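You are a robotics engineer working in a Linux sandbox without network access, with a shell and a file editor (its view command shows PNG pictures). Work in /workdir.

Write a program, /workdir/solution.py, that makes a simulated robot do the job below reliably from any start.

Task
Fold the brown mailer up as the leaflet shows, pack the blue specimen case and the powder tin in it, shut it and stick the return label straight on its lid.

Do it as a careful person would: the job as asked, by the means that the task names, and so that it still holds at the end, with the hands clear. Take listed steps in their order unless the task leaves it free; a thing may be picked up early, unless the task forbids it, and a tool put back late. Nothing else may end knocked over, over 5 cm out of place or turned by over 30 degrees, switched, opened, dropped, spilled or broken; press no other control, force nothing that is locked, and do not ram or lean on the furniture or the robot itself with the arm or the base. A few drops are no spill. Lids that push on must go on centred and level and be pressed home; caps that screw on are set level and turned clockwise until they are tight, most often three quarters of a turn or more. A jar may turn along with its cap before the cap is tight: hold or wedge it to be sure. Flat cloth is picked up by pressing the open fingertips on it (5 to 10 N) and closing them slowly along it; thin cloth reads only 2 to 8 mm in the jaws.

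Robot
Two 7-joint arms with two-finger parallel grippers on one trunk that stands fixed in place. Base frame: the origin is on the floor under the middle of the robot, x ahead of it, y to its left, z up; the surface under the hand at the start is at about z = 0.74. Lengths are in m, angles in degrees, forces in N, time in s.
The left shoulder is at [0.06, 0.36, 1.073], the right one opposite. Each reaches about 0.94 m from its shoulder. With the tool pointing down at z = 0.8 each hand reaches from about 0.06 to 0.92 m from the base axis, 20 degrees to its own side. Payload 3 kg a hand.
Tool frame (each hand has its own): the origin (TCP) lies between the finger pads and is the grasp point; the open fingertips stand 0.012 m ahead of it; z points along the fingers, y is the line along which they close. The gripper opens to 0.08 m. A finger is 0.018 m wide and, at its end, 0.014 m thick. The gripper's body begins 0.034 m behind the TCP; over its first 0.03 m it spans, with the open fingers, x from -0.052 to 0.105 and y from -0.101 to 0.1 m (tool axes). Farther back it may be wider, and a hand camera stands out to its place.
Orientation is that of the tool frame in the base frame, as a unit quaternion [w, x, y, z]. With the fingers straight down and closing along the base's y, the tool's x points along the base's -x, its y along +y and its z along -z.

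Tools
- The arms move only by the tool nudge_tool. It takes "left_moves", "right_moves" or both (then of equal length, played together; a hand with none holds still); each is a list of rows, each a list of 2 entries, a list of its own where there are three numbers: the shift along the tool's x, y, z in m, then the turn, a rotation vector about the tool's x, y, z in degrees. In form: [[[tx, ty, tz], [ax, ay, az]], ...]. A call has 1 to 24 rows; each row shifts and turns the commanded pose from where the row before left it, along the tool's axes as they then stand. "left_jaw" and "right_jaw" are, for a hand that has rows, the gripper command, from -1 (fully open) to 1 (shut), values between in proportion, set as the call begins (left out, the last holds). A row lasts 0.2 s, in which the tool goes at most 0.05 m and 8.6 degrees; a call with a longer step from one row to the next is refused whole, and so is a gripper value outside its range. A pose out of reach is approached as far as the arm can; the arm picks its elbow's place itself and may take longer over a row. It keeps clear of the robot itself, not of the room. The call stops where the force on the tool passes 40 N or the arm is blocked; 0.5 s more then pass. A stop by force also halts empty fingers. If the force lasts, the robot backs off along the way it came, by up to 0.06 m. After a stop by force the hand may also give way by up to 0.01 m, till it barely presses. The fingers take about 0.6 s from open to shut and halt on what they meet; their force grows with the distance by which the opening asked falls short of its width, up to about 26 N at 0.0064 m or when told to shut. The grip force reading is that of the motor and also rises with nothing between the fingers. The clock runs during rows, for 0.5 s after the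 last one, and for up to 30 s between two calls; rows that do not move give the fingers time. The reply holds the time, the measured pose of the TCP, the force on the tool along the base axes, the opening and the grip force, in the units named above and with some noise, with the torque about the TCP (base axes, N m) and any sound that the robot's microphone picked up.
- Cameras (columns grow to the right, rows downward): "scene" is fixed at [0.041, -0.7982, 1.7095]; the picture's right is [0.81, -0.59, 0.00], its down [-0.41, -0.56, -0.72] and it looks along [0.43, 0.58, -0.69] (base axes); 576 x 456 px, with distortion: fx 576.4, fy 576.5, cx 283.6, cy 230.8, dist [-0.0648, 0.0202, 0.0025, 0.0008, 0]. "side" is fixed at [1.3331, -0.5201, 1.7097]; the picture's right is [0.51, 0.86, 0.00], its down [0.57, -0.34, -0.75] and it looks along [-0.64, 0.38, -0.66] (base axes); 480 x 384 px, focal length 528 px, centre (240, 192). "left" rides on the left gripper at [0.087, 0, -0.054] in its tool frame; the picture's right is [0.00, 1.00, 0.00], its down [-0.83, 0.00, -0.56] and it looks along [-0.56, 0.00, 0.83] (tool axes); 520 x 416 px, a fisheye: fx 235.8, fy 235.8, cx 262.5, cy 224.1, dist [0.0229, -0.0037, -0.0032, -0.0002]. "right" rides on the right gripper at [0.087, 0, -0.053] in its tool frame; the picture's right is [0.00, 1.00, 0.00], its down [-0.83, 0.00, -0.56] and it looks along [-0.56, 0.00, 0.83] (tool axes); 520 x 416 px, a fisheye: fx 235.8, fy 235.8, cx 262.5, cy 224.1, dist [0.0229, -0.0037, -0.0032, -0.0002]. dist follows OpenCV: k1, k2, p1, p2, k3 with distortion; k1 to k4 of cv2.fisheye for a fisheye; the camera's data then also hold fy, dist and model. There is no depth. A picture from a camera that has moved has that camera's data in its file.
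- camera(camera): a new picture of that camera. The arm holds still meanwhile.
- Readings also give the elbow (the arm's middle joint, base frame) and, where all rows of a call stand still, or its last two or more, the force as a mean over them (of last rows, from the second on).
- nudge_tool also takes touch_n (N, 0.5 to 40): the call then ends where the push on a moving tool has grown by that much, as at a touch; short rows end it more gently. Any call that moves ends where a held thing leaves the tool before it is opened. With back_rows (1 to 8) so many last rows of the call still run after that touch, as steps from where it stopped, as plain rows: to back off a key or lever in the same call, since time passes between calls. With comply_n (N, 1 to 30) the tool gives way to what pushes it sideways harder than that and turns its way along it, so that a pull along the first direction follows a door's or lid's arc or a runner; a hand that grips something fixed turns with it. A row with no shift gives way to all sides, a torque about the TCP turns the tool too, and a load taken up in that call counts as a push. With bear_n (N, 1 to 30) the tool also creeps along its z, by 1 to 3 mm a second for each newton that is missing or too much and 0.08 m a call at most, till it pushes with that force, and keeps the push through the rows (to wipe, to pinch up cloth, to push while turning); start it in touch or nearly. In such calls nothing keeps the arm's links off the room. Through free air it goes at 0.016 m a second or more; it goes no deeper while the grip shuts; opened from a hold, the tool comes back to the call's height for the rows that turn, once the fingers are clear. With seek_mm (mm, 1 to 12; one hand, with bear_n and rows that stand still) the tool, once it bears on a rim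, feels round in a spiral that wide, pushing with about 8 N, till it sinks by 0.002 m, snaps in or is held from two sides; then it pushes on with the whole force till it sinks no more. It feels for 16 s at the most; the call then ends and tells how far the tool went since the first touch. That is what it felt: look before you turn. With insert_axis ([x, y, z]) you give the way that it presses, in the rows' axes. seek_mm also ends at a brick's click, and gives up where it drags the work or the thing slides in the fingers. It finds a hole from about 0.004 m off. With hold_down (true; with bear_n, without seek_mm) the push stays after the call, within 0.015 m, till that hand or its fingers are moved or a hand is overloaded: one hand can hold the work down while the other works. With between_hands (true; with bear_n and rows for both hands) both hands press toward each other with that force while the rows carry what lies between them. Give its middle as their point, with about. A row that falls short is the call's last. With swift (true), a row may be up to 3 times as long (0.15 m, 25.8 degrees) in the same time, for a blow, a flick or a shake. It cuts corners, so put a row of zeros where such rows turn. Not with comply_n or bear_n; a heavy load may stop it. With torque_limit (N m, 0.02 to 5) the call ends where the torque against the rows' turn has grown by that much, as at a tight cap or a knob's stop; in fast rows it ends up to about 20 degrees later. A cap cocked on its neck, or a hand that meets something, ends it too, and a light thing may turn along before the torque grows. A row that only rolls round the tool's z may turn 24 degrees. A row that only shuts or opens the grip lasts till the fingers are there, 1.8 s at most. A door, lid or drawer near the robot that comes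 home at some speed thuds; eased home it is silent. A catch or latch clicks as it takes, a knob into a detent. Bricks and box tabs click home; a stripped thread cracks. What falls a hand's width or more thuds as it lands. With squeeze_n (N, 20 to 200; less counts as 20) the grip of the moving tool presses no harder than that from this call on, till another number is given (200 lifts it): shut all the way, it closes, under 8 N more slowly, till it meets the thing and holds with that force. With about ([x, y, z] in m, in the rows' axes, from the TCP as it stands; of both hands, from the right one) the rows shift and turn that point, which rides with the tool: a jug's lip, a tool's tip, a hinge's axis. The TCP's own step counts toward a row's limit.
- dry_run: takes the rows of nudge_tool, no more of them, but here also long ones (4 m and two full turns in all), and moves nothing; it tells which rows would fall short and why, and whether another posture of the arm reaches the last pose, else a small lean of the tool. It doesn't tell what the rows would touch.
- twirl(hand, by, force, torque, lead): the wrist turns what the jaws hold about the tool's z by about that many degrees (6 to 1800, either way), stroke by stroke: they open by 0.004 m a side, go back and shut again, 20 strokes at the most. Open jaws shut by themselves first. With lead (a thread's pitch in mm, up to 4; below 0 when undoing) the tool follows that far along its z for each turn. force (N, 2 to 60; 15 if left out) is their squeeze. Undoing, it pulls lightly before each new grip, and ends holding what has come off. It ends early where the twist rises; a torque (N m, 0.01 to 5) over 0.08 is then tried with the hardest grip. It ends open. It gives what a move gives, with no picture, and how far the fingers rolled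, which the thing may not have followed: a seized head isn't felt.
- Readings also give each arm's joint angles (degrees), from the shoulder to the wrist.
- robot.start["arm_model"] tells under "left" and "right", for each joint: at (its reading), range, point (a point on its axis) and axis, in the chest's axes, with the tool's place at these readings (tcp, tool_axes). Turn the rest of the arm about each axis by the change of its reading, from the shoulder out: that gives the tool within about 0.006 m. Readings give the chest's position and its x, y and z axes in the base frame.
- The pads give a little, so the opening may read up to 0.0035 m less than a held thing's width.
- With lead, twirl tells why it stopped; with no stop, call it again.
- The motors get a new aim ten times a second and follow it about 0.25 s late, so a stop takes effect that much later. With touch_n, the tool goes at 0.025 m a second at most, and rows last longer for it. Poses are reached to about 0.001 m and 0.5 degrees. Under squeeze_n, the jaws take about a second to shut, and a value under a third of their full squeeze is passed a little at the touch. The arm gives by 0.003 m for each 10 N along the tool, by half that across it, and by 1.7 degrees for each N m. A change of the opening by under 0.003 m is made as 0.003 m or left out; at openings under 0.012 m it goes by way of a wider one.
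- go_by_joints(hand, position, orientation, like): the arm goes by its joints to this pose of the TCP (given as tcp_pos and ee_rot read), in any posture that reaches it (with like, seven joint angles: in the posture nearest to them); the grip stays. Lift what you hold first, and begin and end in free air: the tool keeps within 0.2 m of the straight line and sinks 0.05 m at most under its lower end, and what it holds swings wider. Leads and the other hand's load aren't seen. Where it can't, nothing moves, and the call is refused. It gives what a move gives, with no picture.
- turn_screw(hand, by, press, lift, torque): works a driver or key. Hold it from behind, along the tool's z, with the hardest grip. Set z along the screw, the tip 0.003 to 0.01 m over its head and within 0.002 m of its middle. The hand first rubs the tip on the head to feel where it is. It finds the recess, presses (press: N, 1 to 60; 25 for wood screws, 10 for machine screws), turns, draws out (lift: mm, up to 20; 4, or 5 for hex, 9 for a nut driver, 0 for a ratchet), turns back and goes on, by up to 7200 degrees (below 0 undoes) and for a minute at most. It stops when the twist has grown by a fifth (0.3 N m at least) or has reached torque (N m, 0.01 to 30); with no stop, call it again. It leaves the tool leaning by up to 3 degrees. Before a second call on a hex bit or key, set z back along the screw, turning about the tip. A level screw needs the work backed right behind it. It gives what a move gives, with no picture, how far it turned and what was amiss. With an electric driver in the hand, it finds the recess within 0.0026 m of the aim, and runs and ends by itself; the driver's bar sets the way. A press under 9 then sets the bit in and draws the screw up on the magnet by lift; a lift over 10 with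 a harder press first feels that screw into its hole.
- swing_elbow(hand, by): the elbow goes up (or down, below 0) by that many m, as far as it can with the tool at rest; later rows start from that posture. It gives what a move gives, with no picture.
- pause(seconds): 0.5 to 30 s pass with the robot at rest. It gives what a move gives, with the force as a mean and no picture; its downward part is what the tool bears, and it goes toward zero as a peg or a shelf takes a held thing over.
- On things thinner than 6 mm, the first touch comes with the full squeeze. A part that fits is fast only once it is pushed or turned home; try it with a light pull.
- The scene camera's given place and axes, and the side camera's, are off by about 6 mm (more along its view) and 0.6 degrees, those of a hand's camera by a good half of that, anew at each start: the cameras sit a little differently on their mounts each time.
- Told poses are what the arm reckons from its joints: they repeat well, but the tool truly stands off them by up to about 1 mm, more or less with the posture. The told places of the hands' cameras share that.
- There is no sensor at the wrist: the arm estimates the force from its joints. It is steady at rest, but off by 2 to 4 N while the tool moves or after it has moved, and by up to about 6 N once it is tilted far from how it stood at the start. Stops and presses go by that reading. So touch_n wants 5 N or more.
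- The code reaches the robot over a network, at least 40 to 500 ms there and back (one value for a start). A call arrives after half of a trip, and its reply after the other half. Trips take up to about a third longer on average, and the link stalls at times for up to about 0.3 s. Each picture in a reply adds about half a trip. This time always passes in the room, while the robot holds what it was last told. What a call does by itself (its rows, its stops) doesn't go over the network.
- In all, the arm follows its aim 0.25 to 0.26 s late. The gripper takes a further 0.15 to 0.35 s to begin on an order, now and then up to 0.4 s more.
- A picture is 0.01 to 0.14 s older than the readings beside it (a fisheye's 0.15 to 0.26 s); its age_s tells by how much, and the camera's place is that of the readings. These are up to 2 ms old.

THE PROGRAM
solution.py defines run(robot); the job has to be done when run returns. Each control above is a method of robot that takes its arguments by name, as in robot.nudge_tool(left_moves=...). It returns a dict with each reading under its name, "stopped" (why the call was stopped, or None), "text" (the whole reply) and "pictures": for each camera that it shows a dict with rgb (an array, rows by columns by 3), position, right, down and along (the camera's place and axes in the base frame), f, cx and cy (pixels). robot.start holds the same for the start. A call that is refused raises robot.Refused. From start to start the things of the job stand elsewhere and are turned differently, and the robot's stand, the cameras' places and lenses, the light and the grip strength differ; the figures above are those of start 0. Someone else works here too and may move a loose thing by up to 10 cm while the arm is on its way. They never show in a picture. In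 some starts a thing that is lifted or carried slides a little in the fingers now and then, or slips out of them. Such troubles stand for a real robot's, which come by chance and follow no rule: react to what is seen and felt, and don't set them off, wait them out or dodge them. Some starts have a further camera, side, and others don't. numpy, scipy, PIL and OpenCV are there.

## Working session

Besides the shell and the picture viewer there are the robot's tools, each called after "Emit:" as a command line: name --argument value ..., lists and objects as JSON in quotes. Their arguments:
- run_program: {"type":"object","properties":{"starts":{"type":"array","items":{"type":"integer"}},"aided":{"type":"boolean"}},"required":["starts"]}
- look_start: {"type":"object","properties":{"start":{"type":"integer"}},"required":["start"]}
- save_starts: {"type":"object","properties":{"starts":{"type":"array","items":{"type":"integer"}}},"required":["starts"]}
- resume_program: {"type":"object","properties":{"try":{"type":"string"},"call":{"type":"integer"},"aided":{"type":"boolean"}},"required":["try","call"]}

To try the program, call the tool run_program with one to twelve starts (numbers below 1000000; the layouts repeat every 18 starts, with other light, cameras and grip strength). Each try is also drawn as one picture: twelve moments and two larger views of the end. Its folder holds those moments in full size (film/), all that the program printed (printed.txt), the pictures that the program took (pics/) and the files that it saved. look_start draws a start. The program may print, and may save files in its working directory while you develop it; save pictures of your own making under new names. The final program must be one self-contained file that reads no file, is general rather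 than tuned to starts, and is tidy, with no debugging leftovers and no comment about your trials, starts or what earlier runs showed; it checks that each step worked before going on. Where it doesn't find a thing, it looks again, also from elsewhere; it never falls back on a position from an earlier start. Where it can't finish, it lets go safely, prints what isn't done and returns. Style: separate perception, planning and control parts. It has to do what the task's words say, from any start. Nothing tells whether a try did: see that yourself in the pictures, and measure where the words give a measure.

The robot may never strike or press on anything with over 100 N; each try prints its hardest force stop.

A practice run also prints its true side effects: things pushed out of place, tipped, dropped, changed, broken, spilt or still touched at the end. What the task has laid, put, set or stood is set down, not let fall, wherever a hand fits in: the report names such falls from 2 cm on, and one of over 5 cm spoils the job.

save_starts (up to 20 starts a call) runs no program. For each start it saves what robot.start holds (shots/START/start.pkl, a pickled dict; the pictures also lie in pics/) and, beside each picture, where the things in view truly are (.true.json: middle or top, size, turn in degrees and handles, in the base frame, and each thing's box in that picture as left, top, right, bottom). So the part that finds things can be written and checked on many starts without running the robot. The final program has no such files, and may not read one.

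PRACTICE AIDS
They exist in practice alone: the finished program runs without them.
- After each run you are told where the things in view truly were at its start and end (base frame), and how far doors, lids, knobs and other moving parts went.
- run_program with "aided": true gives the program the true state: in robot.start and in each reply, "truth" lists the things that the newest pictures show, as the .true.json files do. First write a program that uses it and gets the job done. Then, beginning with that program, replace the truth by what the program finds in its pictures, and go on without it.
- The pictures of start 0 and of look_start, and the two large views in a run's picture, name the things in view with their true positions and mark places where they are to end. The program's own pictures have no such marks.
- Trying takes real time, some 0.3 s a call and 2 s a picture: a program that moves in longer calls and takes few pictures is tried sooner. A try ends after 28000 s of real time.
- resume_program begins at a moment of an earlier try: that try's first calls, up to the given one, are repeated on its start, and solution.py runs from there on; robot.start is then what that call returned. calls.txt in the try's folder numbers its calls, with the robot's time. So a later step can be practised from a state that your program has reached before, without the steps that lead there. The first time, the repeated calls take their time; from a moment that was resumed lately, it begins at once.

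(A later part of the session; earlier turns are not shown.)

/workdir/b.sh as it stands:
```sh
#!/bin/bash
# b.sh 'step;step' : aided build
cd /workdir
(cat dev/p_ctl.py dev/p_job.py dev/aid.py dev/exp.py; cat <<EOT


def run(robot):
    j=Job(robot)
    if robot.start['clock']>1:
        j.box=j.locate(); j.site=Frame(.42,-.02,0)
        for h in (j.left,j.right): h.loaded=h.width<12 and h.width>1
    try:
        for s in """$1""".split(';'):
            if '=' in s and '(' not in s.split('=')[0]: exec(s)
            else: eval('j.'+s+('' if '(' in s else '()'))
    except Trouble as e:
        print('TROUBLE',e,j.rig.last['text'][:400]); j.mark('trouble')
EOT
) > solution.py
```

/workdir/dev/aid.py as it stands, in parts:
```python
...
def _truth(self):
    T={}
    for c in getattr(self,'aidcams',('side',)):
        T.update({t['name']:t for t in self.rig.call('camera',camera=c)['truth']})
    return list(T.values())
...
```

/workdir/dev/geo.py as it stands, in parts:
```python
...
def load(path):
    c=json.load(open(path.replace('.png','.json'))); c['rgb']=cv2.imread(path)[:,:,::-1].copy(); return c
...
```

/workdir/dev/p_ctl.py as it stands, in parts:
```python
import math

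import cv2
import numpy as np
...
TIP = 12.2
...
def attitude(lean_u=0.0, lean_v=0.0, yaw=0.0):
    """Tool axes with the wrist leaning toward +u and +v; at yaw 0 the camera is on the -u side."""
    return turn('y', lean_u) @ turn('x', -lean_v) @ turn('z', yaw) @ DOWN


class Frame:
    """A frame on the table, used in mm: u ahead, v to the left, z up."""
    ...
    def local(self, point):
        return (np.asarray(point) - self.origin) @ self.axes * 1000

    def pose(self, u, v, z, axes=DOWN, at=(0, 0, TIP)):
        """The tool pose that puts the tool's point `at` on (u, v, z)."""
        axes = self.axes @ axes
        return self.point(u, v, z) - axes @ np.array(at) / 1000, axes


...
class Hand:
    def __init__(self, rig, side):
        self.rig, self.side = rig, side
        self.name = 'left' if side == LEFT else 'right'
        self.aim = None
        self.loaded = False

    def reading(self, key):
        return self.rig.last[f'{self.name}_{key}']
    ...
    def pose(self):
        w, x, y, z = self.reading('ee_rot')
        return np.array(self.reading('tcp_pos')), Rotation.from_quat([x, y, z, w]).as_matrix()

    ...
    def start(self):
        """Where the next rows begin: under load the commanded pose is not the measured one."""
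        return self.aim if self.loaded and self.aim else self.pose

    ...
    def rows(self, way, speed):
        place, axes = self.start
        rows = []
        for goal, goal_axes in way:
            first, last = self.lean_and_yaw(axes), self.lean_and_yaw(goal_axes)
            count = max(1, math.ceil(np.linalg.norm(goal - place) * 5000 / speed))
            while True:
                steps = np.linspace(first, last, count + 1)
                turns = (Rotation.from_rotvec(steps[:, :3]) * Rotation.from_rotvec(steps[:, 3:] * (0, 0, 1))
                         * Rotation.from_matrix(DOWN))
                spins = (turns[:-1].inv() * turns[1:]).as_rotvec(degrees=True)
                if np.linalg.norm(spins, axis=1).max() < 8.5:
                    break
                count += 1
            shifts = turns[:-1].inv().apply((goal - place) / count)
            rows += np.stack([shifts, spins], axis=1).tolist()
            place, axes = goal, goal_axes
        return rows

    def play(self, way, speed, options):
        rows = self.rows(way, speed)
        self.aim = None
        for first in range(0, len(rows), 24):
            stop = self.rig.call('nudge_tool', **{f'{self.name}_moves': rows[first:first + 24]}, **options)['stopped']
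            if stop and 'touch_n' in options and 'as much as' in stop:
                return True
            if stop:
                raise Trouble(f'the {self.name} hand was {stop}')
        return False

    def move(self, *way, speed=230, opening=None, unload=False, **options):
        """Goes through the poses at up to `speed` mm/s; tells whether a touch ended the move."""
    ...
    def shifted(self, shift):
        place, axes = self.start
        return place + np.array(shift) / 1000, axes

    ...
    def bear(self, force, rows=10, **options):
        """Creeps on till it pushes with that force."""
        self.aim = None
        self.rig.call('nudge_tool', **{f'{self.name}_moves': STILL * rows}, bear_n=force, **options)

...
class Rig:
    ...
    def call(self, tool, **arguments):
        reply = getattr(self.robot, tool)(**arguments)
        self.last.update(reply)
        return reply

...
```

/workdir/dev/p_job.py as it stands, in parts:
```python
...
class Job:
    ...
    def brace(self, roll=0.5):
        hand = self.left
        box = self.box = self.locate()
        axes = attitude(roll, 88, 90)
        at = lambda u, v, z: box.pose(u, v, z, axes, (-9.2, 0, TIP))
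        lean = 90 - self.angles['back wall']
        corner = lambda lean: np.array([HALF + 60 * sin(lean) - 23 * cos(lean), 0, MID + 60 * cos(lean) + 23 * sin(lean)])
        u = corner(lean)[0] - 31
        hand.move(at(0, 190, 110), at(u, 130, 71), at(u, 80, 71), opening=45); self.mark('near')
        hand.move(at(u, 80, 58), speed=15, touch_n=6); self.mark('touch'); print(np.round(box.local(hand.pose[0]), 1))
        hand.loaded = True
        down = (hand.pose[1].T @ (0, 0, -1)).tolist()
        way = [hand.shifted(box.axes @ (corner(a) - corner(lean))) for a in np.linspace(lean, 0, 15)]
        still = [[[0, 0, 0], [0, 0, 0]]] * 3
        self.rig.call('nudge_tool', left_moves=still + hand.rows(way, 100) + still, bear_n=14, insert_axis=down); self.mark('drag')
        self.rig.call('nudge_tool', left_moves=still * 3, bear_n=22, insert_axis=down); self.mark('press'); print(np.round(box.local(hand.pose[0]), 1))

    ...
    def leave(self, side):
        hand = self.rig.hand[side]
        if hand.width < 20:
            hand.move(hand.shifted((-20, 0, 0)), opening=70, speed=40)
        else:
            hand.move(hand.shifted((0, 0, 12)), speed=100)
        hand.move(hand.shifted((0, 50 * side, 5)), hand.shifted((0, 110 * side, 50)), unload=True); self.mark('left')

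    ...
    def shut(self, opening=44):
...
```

Emit:
resume_program --try "037_start0" --call 237 --aided true

```text
start 0: the program ran to its end; ended at 554 s after 79 calls; force stops 0; side effects: parcel lid is still touched; parcel left roll is still touched; picture: runs/038_start0/film.png
truly, at the start (base frame, m): brown mailer middle [0.535, -0.007, 0.741], turned -93.0 degrees; blue specimen case middle [0.519, 0.277, 0.749], turned -102.0 degrees; brown mailer inside top [0.539, -0.007, 0.743], turned -93.0 degrees; powder tin middle [0.634, 0.325, 0.749], turned -96.0 degrees; return label middle [0.531, -0.348, 0.816], turned -86.0 degrees; brown mailer right wall top middle [0.526, -0.162, 0.741], turned to -0.0 degrees (shut 90.0, open 0.0); brown mailer right outer wall middle [0.528, -0.127, 0.741], turned to -0.0 degrees (shut 90.0, open 0.0); brown mailer right inner wall middle [0.524, -0.196, 0.741], turned to -0.0 degrees (shut 90.0, open 0.0); brown mailer right front ear middle [0.447, -0.11, 0.741], turned to -0.0 degrees (shut 90.0, open 0.0); brown mailer right back ear middle [0.61, -0.119, 0.741], turned to 0.0 degrees (shut 90.0, open 0.0); label feeder middle [0.574, -0.346, 0.777], turned -86.0 degrees; brown mailer left inner wall middle [0.545, 0.181, 0.741], turned to -0.0 degrees (shut 90.0, open 0.0); brown mailer front wall middle [0.452, -0.002, 0.741], turned to 0.0 degrees (shut 90.0, open 0.0); brown mailer back wall middle [0.618, -0.012, 0.741], turned to -0.0 degrees (shut 90.0, open 0.0); brown mailer left wall top middle [0.543, 0.147, 0.741], turned to -0.0 degrees (shut 90.0, open 0.0); brown mailer right lid wing middle [0.693, -0.116, 0.741], turned to 0.0 degrees (shut 90.0, open 0.0)
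truly, at the end (base frame, m): brown mailer middle [0.431, -0.027, 0.741], turned -92.0 degrees; brown mailer inside top [0.435, -0.027, 0.743], turned -92.0 degrees; return label middle [0.531, -0.348, 0.816], turned -86.0 degrees; brown mailer left wall top middle [0.434, 0.058, 0.804], turned to 93.8 degrees (shut 90.0, open 0.0); brown mailer lid middle [0.431, -0.027, 0.809], turned to 84.0 degrees (shut 90.0, open 0.0); brown mailer left lid wing middle [0.432, 0.046, 0.786], turned to 99.8 degrees (shut 90.0, open 0.0); brown mailer left outer wall middle [0.434, 0.061, 0.773], turned to 89.6 degrees (shut 90.0, open 0.0); brown mailer left inner wall middle [0.434, 0.054, 0.773], turned to 85.6 degrees (shut 90.0, open 0.0); brown mailer tuck flap middle [0.382, -0.025, 0.785], turned to 95.2 degrees (shut 90.0, open 0.0); brown mailer left front ear middle [0.405, 0.059, 0.772], turned to 89.4 degrees (shut 90.0, open 0.0); brown mailer front wall middle [0.379, -0.025, 0.773], turned to 89.5 degrees (shut 90.0, open 0.0); brown mailer left back ear middle [0.462, 0.057, 0.771], turned to 89.5 degrees (shut 90.0, open 0.0); brown mailer right lid wing middle [0.426, -0.104, 0.786], turned to 91.7 degrees (shut 90.0, open 0.0); brown mailer right wall top middle [0.427, -0.112, 0.804], turned to 91.8 degrees (shut 90.0, open 0.0); brown mailer right front ear middle [0.398, -0.111, 0.772], turned to 89.4 degrees (shut 90.0, open 0.0); brown mailer right inner wall middle [0.428, -0.109, 0.774], turned to 87.5 degrees (shut 90.0, open 0.0)
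truly, parts that move: brown mailer right wall top turns from 90 (shut) to 0 (open) degrees: -0 at the start, -0 to 92.3 on the way, 91.8 at the end; brown mailer right outer wall turns from 90 (shut) to 0 (open) degrees: -0 at the start, -0 to 89.6 on the way, 89.6 at the end; brown mailer right inner wall turns from 90 (shut) to 0 (open) degrees: -0 at the start, -0 to 88.6 on the way, 87.5 at the end; brown mailer right front ear turns from 90 (shut) to 0 (open) degrees: -0 at the start, -0 to 89.4 on the way, 89.4 at the end; brown mailer right back ear turns from 90 (shut) to 0 (open) degrees: 0 at the start, 0 to 0 on the way, 0 at the end; brown mailer left inner wall turns from 90 (shut) to 0 (open) degrees: -0 at the start, -0 to 110.2 on the way, 85.6 at the end; brown mailer front wall turns from 90 (shut) to 0 (open) degrees: 0 at the start, 0 to 90.1 on the way, 89.5 at the end; brown mailer back wall turns from 90 (shut) to 0 (open) degrees: -0 at the start, -0 to 91.2 on the way, 91.2 at the end
ilt 0 rlw=172 tf=124 rwt=92 lwt=94 riw=87 bw=90 row=90 liw=86 low=90 F [1 2 5] [ 1 -4  5] w 80.1 6.5
flap     t502 [0.432, -0.027, 0.741] -1.0 tilt 0 rlw=172 tf=71 rwt=92 riw=87 bw=90 row=90 rfe=89 fw=89 lwt=94 F [0 0 1] [ 1 -4  5] w 79.8 6.5
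140      t513 [0.432, -0.028, 0.741] -1.0 tilt 0 rlw=172 llw=140 tf=71 lwt=94 rwt=92 lbe=90 liw=86 riw=87 low=90 bw=90 F [-3  3  5] [ 2 -6  5] w 50.2 6.5
pinched  t519 [0.43, -0.03, 0.742] 1.0 tilt 0 llw=172 rlw=172 tf=71 lwt=94 rwt=92 lbe=90 liw=86 riw=87 bw=90 low=90 F [0 2 4] [ 0 -6  5] w 6.5 6.8
left     t524 [0.432, -0.027, 0.742] -1.0 tilt 0 rlw=172 tf=71 rwt=92 riw=88 bw=90 row=90 llw=100 rfe=89 lwt=94 fw=90 F [-1  2  4] [ 2 -4  6] w 69.7 6.5
pressing t531 [0.432, -0.027, 0.742] -1.0 tilt 0 rlw=172 lwt=94 low=90 liw=86 lfe=90 lbe=90 llw=100 tf=71 rwt=92 riw=88 F [-2  2 15] [ 3 -3  5] w 49.9 6.2
[-7.5 80.8 74.3]
left     t534 [0.43, -0.027, 0.741] -2.0 tilt 0 lwt=94 low=90 liw=86 lfe=90 lbe=90 llw=100 rlw=92 fw=90 bw=90 tf=71 F [-2  2 18] [ 2 -3  3] w 49.7 70.5
20/72    t543 [0.431, -0.027, 0.741] -2.0 tilt 0 lwt=94 tf=75 llw=100 low=90 liw=86 lfe=90 l=17 lbe=90 rlw=92 fw=90 bw=91 F [-4  2 18] [2 1 3] w 49.7 44.7
35/92    t545 [0.431, -0.027, 0.741] -2.0 tilt 0 lwt=94 tf=95 llw=100 low=90 liw=86 l=32 lfe=90 lbe=90 rlw=92 rwt=92 fw=90 F [-4  2 18] [0 0 4] w 49.7 44.5
45/112   t547 [0.431, -0.027, 0.741] -2.0 tilt 0 lwt=94 tf=114 llw=100 l=43 low=90 liw=86 lfe=90 lbe=90 rlw=92 rwt=92 fw=90 F [-4  2 18] [ 0 -1  6] w 49.7 44.2
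58/116   t549 [0.431, -0.027, 0.741] -2.0 tilt 0 lwt=94 llw=100 tf=115 l=57 low=90 liw=86 lfe=90 lbe=90 rlw=92 fw=90 rwt=92 F [-3  2 18] [-1  0  7] w 49.7 45.0
68/112   t551 [0.431, -0.027, 0.741] -2.0 tilt 0 lwt=94 llw=100 tf=114 l=67 low=90 liw=86 lfe=90 lbe=90 fw=90 rlw=92 rwt=92 F [-3  2 18] [0 1 5] w 49.7 44.5
TROUBLE the right hand was stopped in row 4 (right hand): the held thing left the tool; the commanded pose is now the measured one clock: 553.1
left_tcp_pos: [0.426, 0.0663, 0.8153]
left_ee_rot: [-0.49, -0.51, 0.521, -0.478]
left_ft_force: [-0.8, 2.2, 6.5]
left_wrist_torque: [0.23, -0.08, 0.36]
left_gripper_width: 0.0499
left_grasp_force: 0.0
left_joint angles: [128.1, -67.6, -121.0, 139.9, 69.3, 33.7, 9.8]
left_elbow: [0.3061, 0.5592, 1.154]
right_tcp_pos: [0.4012, -0.0368, 0.823]
right_ee_rot: [-0.002, -0.7, 0.714, -0.001]

trouble  t553 [0.431, -0.027, 0.741] -2.0 tilt 0 lwt=94 l=84 llw=100 low=90 liw=86 tf=95 lfe=89 fw=90 lbe=90 rlw=92 rwt=92 F [-1  2  6] [ 0 -1  3] w 49.9 43.7
```

```bash
cd /workdir && cut -c1-150 runs/038_start0/printed.txt | head -14; tail -8 runs/038_start0/calls.txt | tr '\n' ';'
```

```text
picked   t420 [0.43, -0.026, 0.741] 1.6 tilt 0 rwt=92 rfe=89 row=90 riw=87 lbe=90 fw=89 low=90 liw=86 F [0 3 2] [0 0 3] w 47.6 39.8
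in       t427 [0.43, -0.026, 0.741] 1.6 tilt 0 liw=86 fw=89 low=90 lfe=89 lwt=94 bw=90 lbe=90 riw=87 rfe=89 row=90 F [ 1  0 -1] [0 0 3] w 47.6 39.8
packed   t431 [0.43, -0.025, 0.741] 1.0 tilt 0 lwt=94 liw=86 fw=89 low=90 lfe=89 bw=90 lbe=90 rwt=92 F [0 1 1] [1 0 3] w 52.8 39.8
picked   t440 [0.43, -0.025, 0.741] 1.0 tilt 0 rwt=92 rfe=89 row=90 riw=87 fw=89 bw=90 lwt=94 F [0 2 1] [ 0 -1  3] w 48.9 39.8
in       t448 [0.43, -0.025, 0.741] 1.3 tilt 0 riw=87 fw=89 row=90 rfe=89 rwt=92 bw=90 liw=86 lfe=89 low=90 lwt=94 F [2 0 0] [0 0 3] w 48.9 39.8
packed   t452 [0.43, -0.029, 0.741] 1.0 tilt 0 rwt=92 fw=89 riw=87 bw=90 row=90 rfe=89 lwt=94 F [1 1 1] [ 0 -1  3] w 53.8 39.8
pressing t463 [0.43, -0.029, 0.741] 1.0 tilt 0 lwt=93 low=90 liw=86 lfe=89 lbe=90 fw=89 bw=90 rwt=92 F [-2  1 12] [ 0 -1  4] w 49.9 39.8
[-7.2 81.7 74.5]
140      t475 [0.429, -0.03, 0.741] 1.0 tilt 0 rlw=140 lwt=94 low=90 liw=86 lfe=90 lbe=90 l=-3 rwt=92 riw=87 F [-3  2 15] [ 0 -6  4] w 49.9 49.9
pinched  t481 [0.429, -0.03, 0.741] 1.0 tilt 0 rlw=172 lwt=94 low=90 liw=86 lfe=90 lbe=90 rwt=92 riw=87 F [-3  2 14] [ 2 -3  6] w 49.7 6.8
left     t484 [0.431, -0.028, 0.741] -1.0 tilt 0 rlw=172 rwt=92 riw=87 bw=90 row=90 rfe=89 lwt=94 fw=89 F [-3  1  5] [ 1 -5  5] w 49.9 6.5
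flap     t497 [0.431, -0.028, 0.741] -0.3 tilt 0 rlw=172 tf=124 rwt=92 lwt=94 riw=87 bw=90 row=90 liw=86 low=90 F [1 2 5] [ 1 -4  5] w 80.1 6.5
flap     t502 [0.432, -0.027, 0.741] -1.0 tilt 0 rlw=172 tf=71 rwt=92 riw=87 bw=90 row=90 rfe=89 fw=89 lwt=94 F [0 0 1] [ 1 -4  5] w 79.8 6.5
140      t513 [0.432, -0.028, 0.741] -1.0 tilt 0 rlw=172 llw=140 tf=71 lwt=94 rwt=92 lbe=90 liw=86 riw=87 low=90 bw=90 F [-3  3  5] [ 2 -6  5] w 50.2 
309 546.8 s nudge_tool;310 547.1 s camera;311 548.7 s nudge_tool;312 549.1 s camera;313 550.6 s nudge_tool;314 551.0 s camera;315 553.1 s nudge_tool;316 553.4 s camera;
```

View /workdir/runs/038_start0/film.png

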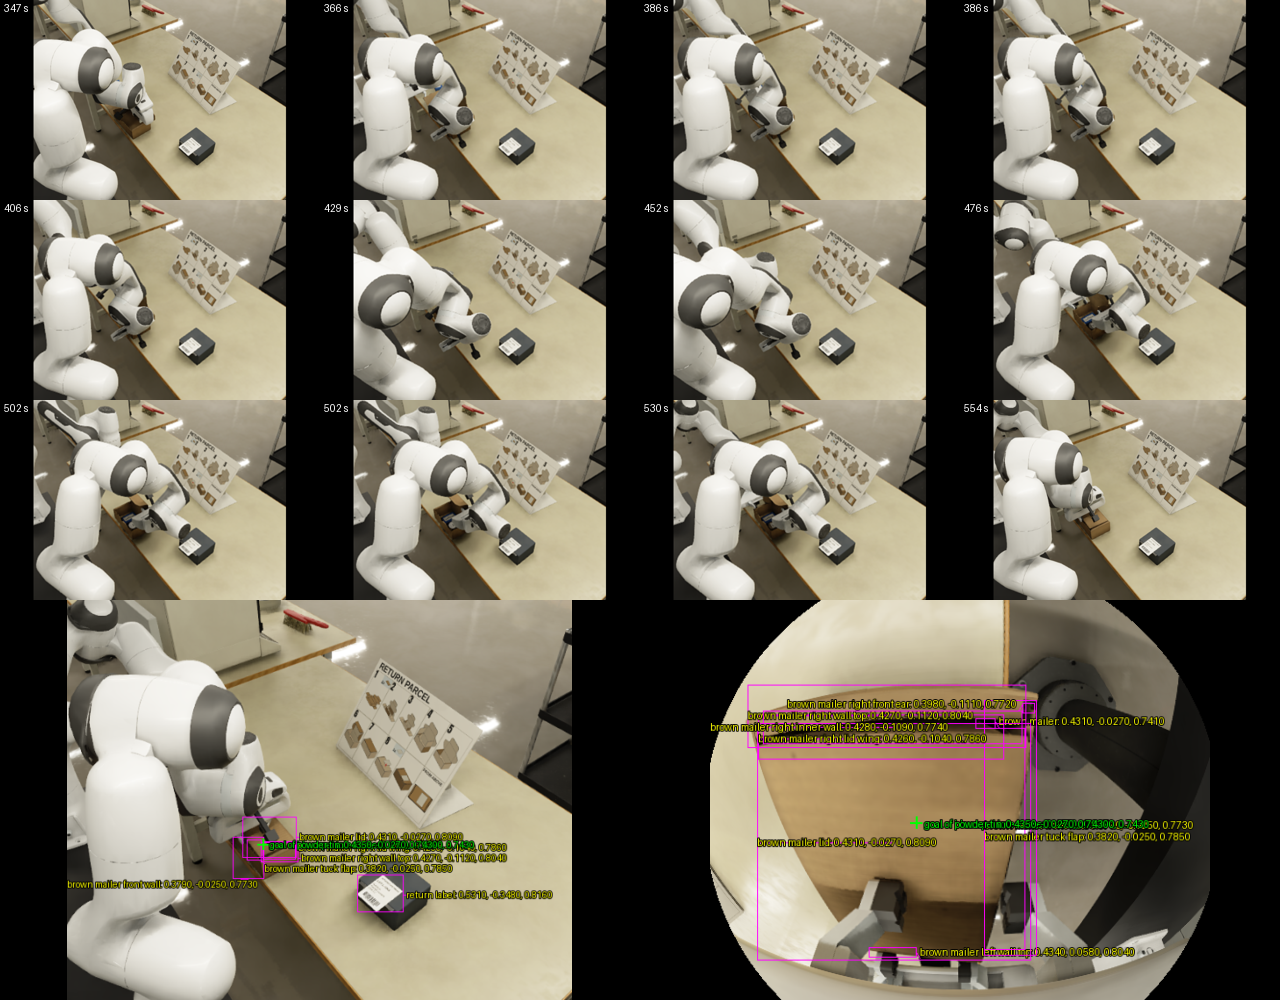

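```bash
cd /workdir && python3 - <<'E'
s=open('dev/p_ctl.py').read()
s=s.replace("""        rows = []
        for goal, goal_axes in way:""","""        rows, legs = [], []
        for leg, (goal, goal_axes) in enumerate(way):""")
s=s.replace("""            place, axes = goal, goal_axes
        return rows
""","""            legs += [leg] * count
            place, axes = goal, goal_axes
        return rows, legs
""")
s=s.replace("rows = self.rows(way, speed)\n","rows, legs = self.rows(way, speed)\n")
s=s.replace("""                return True
            if stop:
""","""                return True
            if stop and 'left the tool' in stop and not self.carrying:
                row = first + int(re.search(r'row (\\d+)', stop)[1]) - 1
                return self.play(way[legs[row]:], speed, options)
            if stop:
""")
s=s.replace("import math\n","import math\nimport re\n").replace("        self.loaded = False\n\n    def reading","        self.loaded = self.carrying = False\n\n    def reading")
open('dev/p_ctl.py','w').write(s)
s=open('dev/p_job.py').read()
s=s.replace("hand.rows(way, 100) + still","hand.rows(way, 100)[0] + still")
s=s.replace("hand.move(hand.shifted((-20, 0, 0)), opening=70, speed=40)","hand.move(hand.shifted((-26, 0, 0)), opening=80, speed=45)")
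open('dev/p_job.py','w').write(s)
E
cat > dev/exp.py <<'E'
def _x(self):
    h=self.right; box=self.box
    loc=lambda: print('   tip',np.round(box.local(h.tip),1))
    self.left.aim=None; self.left.bear(15,insert_axis=(self.left.pose[1].T@(0,0,-1)).tolist())
    at=lambda z: box.pose(-10,-10,z,attitude(0,0,90),(0,-22,TIP))
    for z in (69,67,66,65): h.move(at(z),speed=10); self.mark('z%d'%z); loc()
    h.move(at(80),speed=30); self.mark('off')
    h.move(at(68),speed=30)
    h.bear(6); self.mark('bear6'); loc()
    h.bear(12); self.mark('bear12'); loc()
    h.move(at(100),speed=60); self.mark('off')
    self.leave(1)
    t=[t for t in _truth(self) if 'return label' in t['name']][0]; print(t)
    L=self.L=Frame(*t['centre'][:2],t['yaw']+90)
    h.move(box.pose(-10,-10,170,attitude(0,0,90)),L.pose(-110,0,150,attitude(-30,0,90)),L.pose(-75,0,100,attitude(-55,0,90)),opening=40)
    self.rig.call('camera',camera='right')
    h.move(L.pose(-50,0,80,attitude(-55,0,90)))
    self.rig.call('camera',camera='right')
Job.x=_x
E
./b.sh x
```

```text
(no output)
```

Emit:
resume_program --try "038_start0" --call 316 --aided true

```text
start 0: the program ran to its end; ended at 586 s after 26 calls; force stops 0; side effects: none; picture: runs/039_start0/film.png
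truly, at the start (base frame, m): brown mailer middle [0.535, -0.007, 0.741], turned -93.0 degrees; blue specimen case middle [0.519, 0.277, 0.749], turned -102.0 degrees; brown mailer inside top [0.539, -0.007, 0.743], turned -93.0 degrees; powder tin middle [0.634, 0.325, 0.749], turned -96.0 degrees; return label middle [0.531, -0.348, 0.816], turned -86.0 degrees; brown mailer right wall top middle [0.526, -0.162, 0.741], turned to -0.0 degrees (shut 90.0, open 0.0); brown mailer right outer wall middle [0.528, -0.127, 0.741], turned to -0.0 degrees (shut 90.0, open 0.0); brown mailer right inner wall middle [0.524, -0.196, 0.741], turned to -0.0 degrees (shut 90.0, open 0.0); brown mailer right front ear middle [0.447, -0.11, 0.741], turned to -0.0 degrees (shut 90.0, open 0.0); brown mailer right back ear middle [0.61, -0.119, 0.741], turned to 0.0 degrees (shut 90.0, open 0.0); label feeder middle [0.574, -0.346, 0.777], turned -86.0 degrees; brown mailer left inner wall middle [0.545, 0.181, 0.741], turned to -0.0 degrees (shut 90.0, open 0.0); brown mailer front wall middle [0.452, -0.002, 0.741], turned to 0.0 degrees (shut 90.0, open 0.0); brown mailer back wall middle [0.618, -0.012, 0.741], turned to -0.0 degrees (shut 90.0, open 0.0); brown mailer left wall top middle [0.543, 0.147, 0.741], turned to -0.0 degrees (shut 90.0, open 0.0); brown mailer right lid wing middle [0.693, -0.116, 0.741], turned to 0.0 degrees (shut 90.0, open 0.0)
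truly, at the end (base frame, m): brown mailer middle [0.431, -0.027, 0.741], turned -92.0 degrees; blue specimen case middle [0.432, 0.003, 0.752], turned 178.0 degrees; brown mailer inside top [0.435, -0.027, 0.743], turned -92.0 degrees; powder tin middle [0.421, -0.053, 0.752], turned -99.0 degrees; return label middle [0.531, -0.348, 0.816], turned -86.0 degrees; brown mailer left wall top middle [0.434, 0.058, 0.804], turned to 93.8 degrees (shut 90.0, open 0.0); brown mailer left outer wall middle [0.434, 0.061, 0.773], turned to 89.6 degrees (shut 90.0, open 0.0); label feeder middle [0.574, -0.346, 0.777], turned -86.0 degrees; brown mailer left inner wall middle [0.434, 0.054, 0.773], turned to 85.6 degrees (shut 90.0, open 0.0); brown mailer left lid wing middle [0.435, 0.046, 0.78], turned to 99.8 degrees (shut 90.0, open 0.0); brown mailer lid middle [0.431, -0.027, 0.802], turned to 91.5 degrees (shut 90.0, open 0.0); brown mailer front wall middle [0.379, -0.025, 0.773], turned to 89.6 degrees (shut 90.0, open 0.0); brown mailer back wall middle [0.482, -0.029, 0.773], turned to 90.8 degrees (shut 90.0, open 0.0); brown mailer right wall top middle [0.427, -0.112, 0.804], turned to 91.8 degrees (shut 90.0, open 0.0); brown mailer right outer wall middle [0.427, -0.116, 0.773], turned to 89.6 degrees (shut 90.0, open 0.0); brown mailer right inner wall middle [0.428, -0.109, 0.774], turned to 87.5 degrees (shut 90.0, open 0.0)
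truly, parts that move: brown mailer right wall top turns from 90 (shut) to 0 (open) degrees: -0 at the start, -0 to 92.2 on the way, 91.8 at the end; brown mailer right outer wall turns from 90 (shut) to 0 (open) degrees: -0 at the start, -0 to 89.6 on the way, 89.6 at the end; brown mailer right inner wall turns from 90 (shut) to 0 (open) degrees: -0 at the start, -0 to 87.5 on the way, 87.5 at the end; brown mailer right front ear turns from 90 (shut) to 0 (open) degrees: -0 at the start, -0 to -0 on the way, -0 at the end; brown mailer right back ear turns from 90 (shut) to 0 (open) degrees: 0 at the start, 0 to 0 on the way, 0 at the end; brown mailer left inner wall turns from 90 (shut) to 0 (open) degrees: -0 at the start, -0 to 85.9 on the way, 85.6 at the end; brown mailer front wall turns from 90 (shut) to 0 (open) degrees: 0 at the start, 0 to 89.6 on the way, 89.6 at the end; brown mailer back wall turns from 90 (shut) to 0 (open) degrees: -0 at the start, -0 to 91.2 on the way, 90.8 at the end
 15] [ 2 -1  4] w 49.9 43.9
   tip [-31.2 -10.2  69.6]
z67      t560 [0.431, -0.027, 0.741] -2.0 tilt 0 lwt=94 l=88 llw=100 low=90 liw=86 tf=91 fw=89 rlw=92 rwt=92 riw=88 bw=91 F [-1  2 15] [ 1 -1  2] w 49.9 43.9
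   tip [-32.6  -9.6  66.4]
z66      t561 [0.431, -0.027, 0.741] -2.0 tilt 0 lwt=94 l=89 llw=100 low=90 liw=86 tf=91 fw=89 rlw=92 rwt=92 riw=88 bw=91 F [-1  2 15] [-2  1  2] w 49.9 43.4
   tip [-32.3  -9.6  66.2]
z65      t563 [0.431, -0.027, 0.741] -2.0 tilt 0 lwt=94 l=90 llw=100 low=90 liw=86 tf=90 fw=89 rlw=92 rwt=92 riw=88 bw=91 F [-1  2 15] [0 0 2] w 49.9 43.4
   tip [-31.8 -11.4  64.8]
off      t565 [0.431, -0.027, 0.741] -2.0 tilt 0 lwt=94 llw=100 low=90 l=90 liw=86 tf=90 fw=89 rwt=92 rlw=92 riw=88 bw=91 F [-1  2 15] [-1  1 -2] w 49.9 43.7
bear6    t569 [0.431, -0.027, 0.741] -2.0 tilt 0 lwt=94 l=91 llw=100 low=90 liw=86 tf=89 fw=89 rwt=92 rlw=92 riw=88 bw=91 F [-1  3 15] [-1  1  5] w 49.9 43.4
   tip [-31.6 -10.4  64.4]
bear12   t573 [0.431, -0.027, 0.741] -2.0 tilt 0 lwt=94 l=92 llw=100 low=90 liw=86 tf=88 fw=90 rwt=92 rlw=92 riw=88 bw=91 F [-1  2 15] [-3 -2 13] w 49.9 43.4
   tip [-31.4 -10.4  64.1]
off      t574 [0.431, -0.027, 0.741] -2.0 tilt 0 lwt=94 llw=100 low=90 liw=86 l=92 tf=88 fw=90 rwt=92 rlw=92 riw=88 bw=91 F [-1  3 15] [ 0  0 -2] w 49.9 43.7
left     t578 [0.431, -0.027, 0.741] -2.0 tilt 0 l=92 tf=88 fw=90 rwt=92 rlw=92 riw=88 lwt=94 llw=100 bw=91 row=90 liw=86 F [0 1 4] [-1  1  0] w 49.9 43.7
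{'name': 'return label', 'centre': [0.531, -0.348, 0.816], 'size': [0.06, 0.08, 0.0], 'yaw': -86.0, 'tilt': 0, 'foot_top_z': [0.815, 0.816]}
   * nudge right hand out of reach, approached as far as the arm can: row 12 (row 12: joint 5 at its end (1 is at the shoulder); short by 0.007 m and 3.0 degrees
   * nudge right hand out of reach, approached as far as the arm can: row 1 (row 1: joint 5 at its end (1 is at the shoulder); short by 0.007 m and 3.0 degrees)
TROUBLE the right hand fell 7 mm short clock: 585.3
left_tcp_pos: [0.4262, 0.1756, 0.8751]
left_ee_rot: [-0.489, -0.511, 0.521, -0.478]
left_ft_force: [-1.5, 1.3, 0.9]
left_wrist_torque: [-0.18, 0.05, 0.25]
left_gripper_width: 0.0499
left_grasp_force: 0.1
left_joint angles: [109.3, -49.4, -117.4, 148.8, 59.4, 48.8, 22.2]
left_elbow: [0.217, 0.5861, 1.25]
right_tcp_pos: [0.4445, -0.3541, 0.8533]
right_ee_rot: [-0.321, 0.658, -0.612, 0.3
trouble  t585 [0.431, -0.027, 0.741] -2.3 tilt 0 lwt=94 low=90 liw=86 llw=100 l=92 tf=88 fw=90 bw=91 rwt=92 row=90 F [-2  1  1] [4 0 1] w 49.9 39.5
```

```bash
cd /workdir && tail -6 runs/039_start0/calls.txt | tr '\n' ';'; tail -c 900 runs/039_start0/printed.txt
python3 - <<'E'
import pickle
s=pickle.load(open('/workdir/shots/0/start.pkl','rb'))
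m=s['arm_model']['right']
print(type(m)); 
import pprint; pprint.pprint(m,width=160,compact=True)
E
```

```text
337 577.6 s nudge_tool;338 577.9 s camera;339 578.4 s camera;340 584.3 s nudge_tool;341 585.3 s nudge_tool;342 585.6 s camera;right hand out of reach, approached as far as the arm can: row 12 (row 12: joint 5 at its end (1 is at the shoulder); short by 0.007 m and 3.0 degrees
   * nudge right hand out of reach, approached as far as the arm can: row 1 (row 1: joint 5 at its end (1 is at the shoulder); short by 0.007 m and 3.0 degrees)
TROUBLE the right hand fell 7 mm short clock: 585.3
left_tcp_pos: [0.4262, 0.1756, 0.8751]
left_ee_rot: [-0.489, -0.511, 0.521, -0.478]
left_ft_force: [-1.5, 1.3, 0.9]
left_wrist_torque: [-0.18, 0.05, 0.25]
left_gripper_width: 0.0499
left_grasp_force: 0.1
left_joint angles: [109.3, -49.4, -117.4, 148.8, 59.4, 48.8, 22.2]
left_elbow: [0.217, 0.5861, 1.25]
right_tcp_pos: [0.4445, -0.3541, 0.8533]
right_ee_rot: [-0.321, 0.658, -0.612, 0.3
trouble  t585 [0.431, -0.027, 0.741] -2.3 tilt 0 lwt=94 low=90 liw=86 llw=100 l=92 tf=88 fw=90 bw=91 rwt=92 row=90 F [-2  1  1] [4 0 1] w 49.9 39.5
<class 'dict'>
{'at': [18.6, -8.22, 5.43, 127.49, 0.86, 60.67, 23.58],
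 'axis': [[0.0, 0.0, 1.0], [-0.3189, 0.9478, 0.0], [-0.1355, -0.0456, 0.9897], [-0.4063, 0.9136, -0.0135], [0.7995, 0.3483, -0.4894],
          [-0.3996, 0.9167, -0.0004], [0.0006, -0.0002, -1.0]],
 'point': [[0.06, -0.36, 0.0], [0.06, -0.36, 0.0], [0.0172, -0.3744, 0.3128], [0.0917, -0.3411, 0.3245], [0.4352, -0.19, 0.2085], [0.4352, -0.19, 0.2085],
           [0.516, -0.1549, 0.1016]],
 'range': [[-164.0, 164.0], [-99.0, 99.0], [-164.0, 164.0], [6.0, 174.0], [-164.0, 164.0], [-33.0, 179.0], [-209.0, 119.0]],
 'slides': [False, False, False, False, False, False, False],
 'tcp': [0.516, -0.1549, 0.0016],
 'tool_axes': [[-1.0, 0.0005, -0.0006], [0.0005, 1.0, -0.0002], [0.0006, -0.0002, -1.0]]}
```

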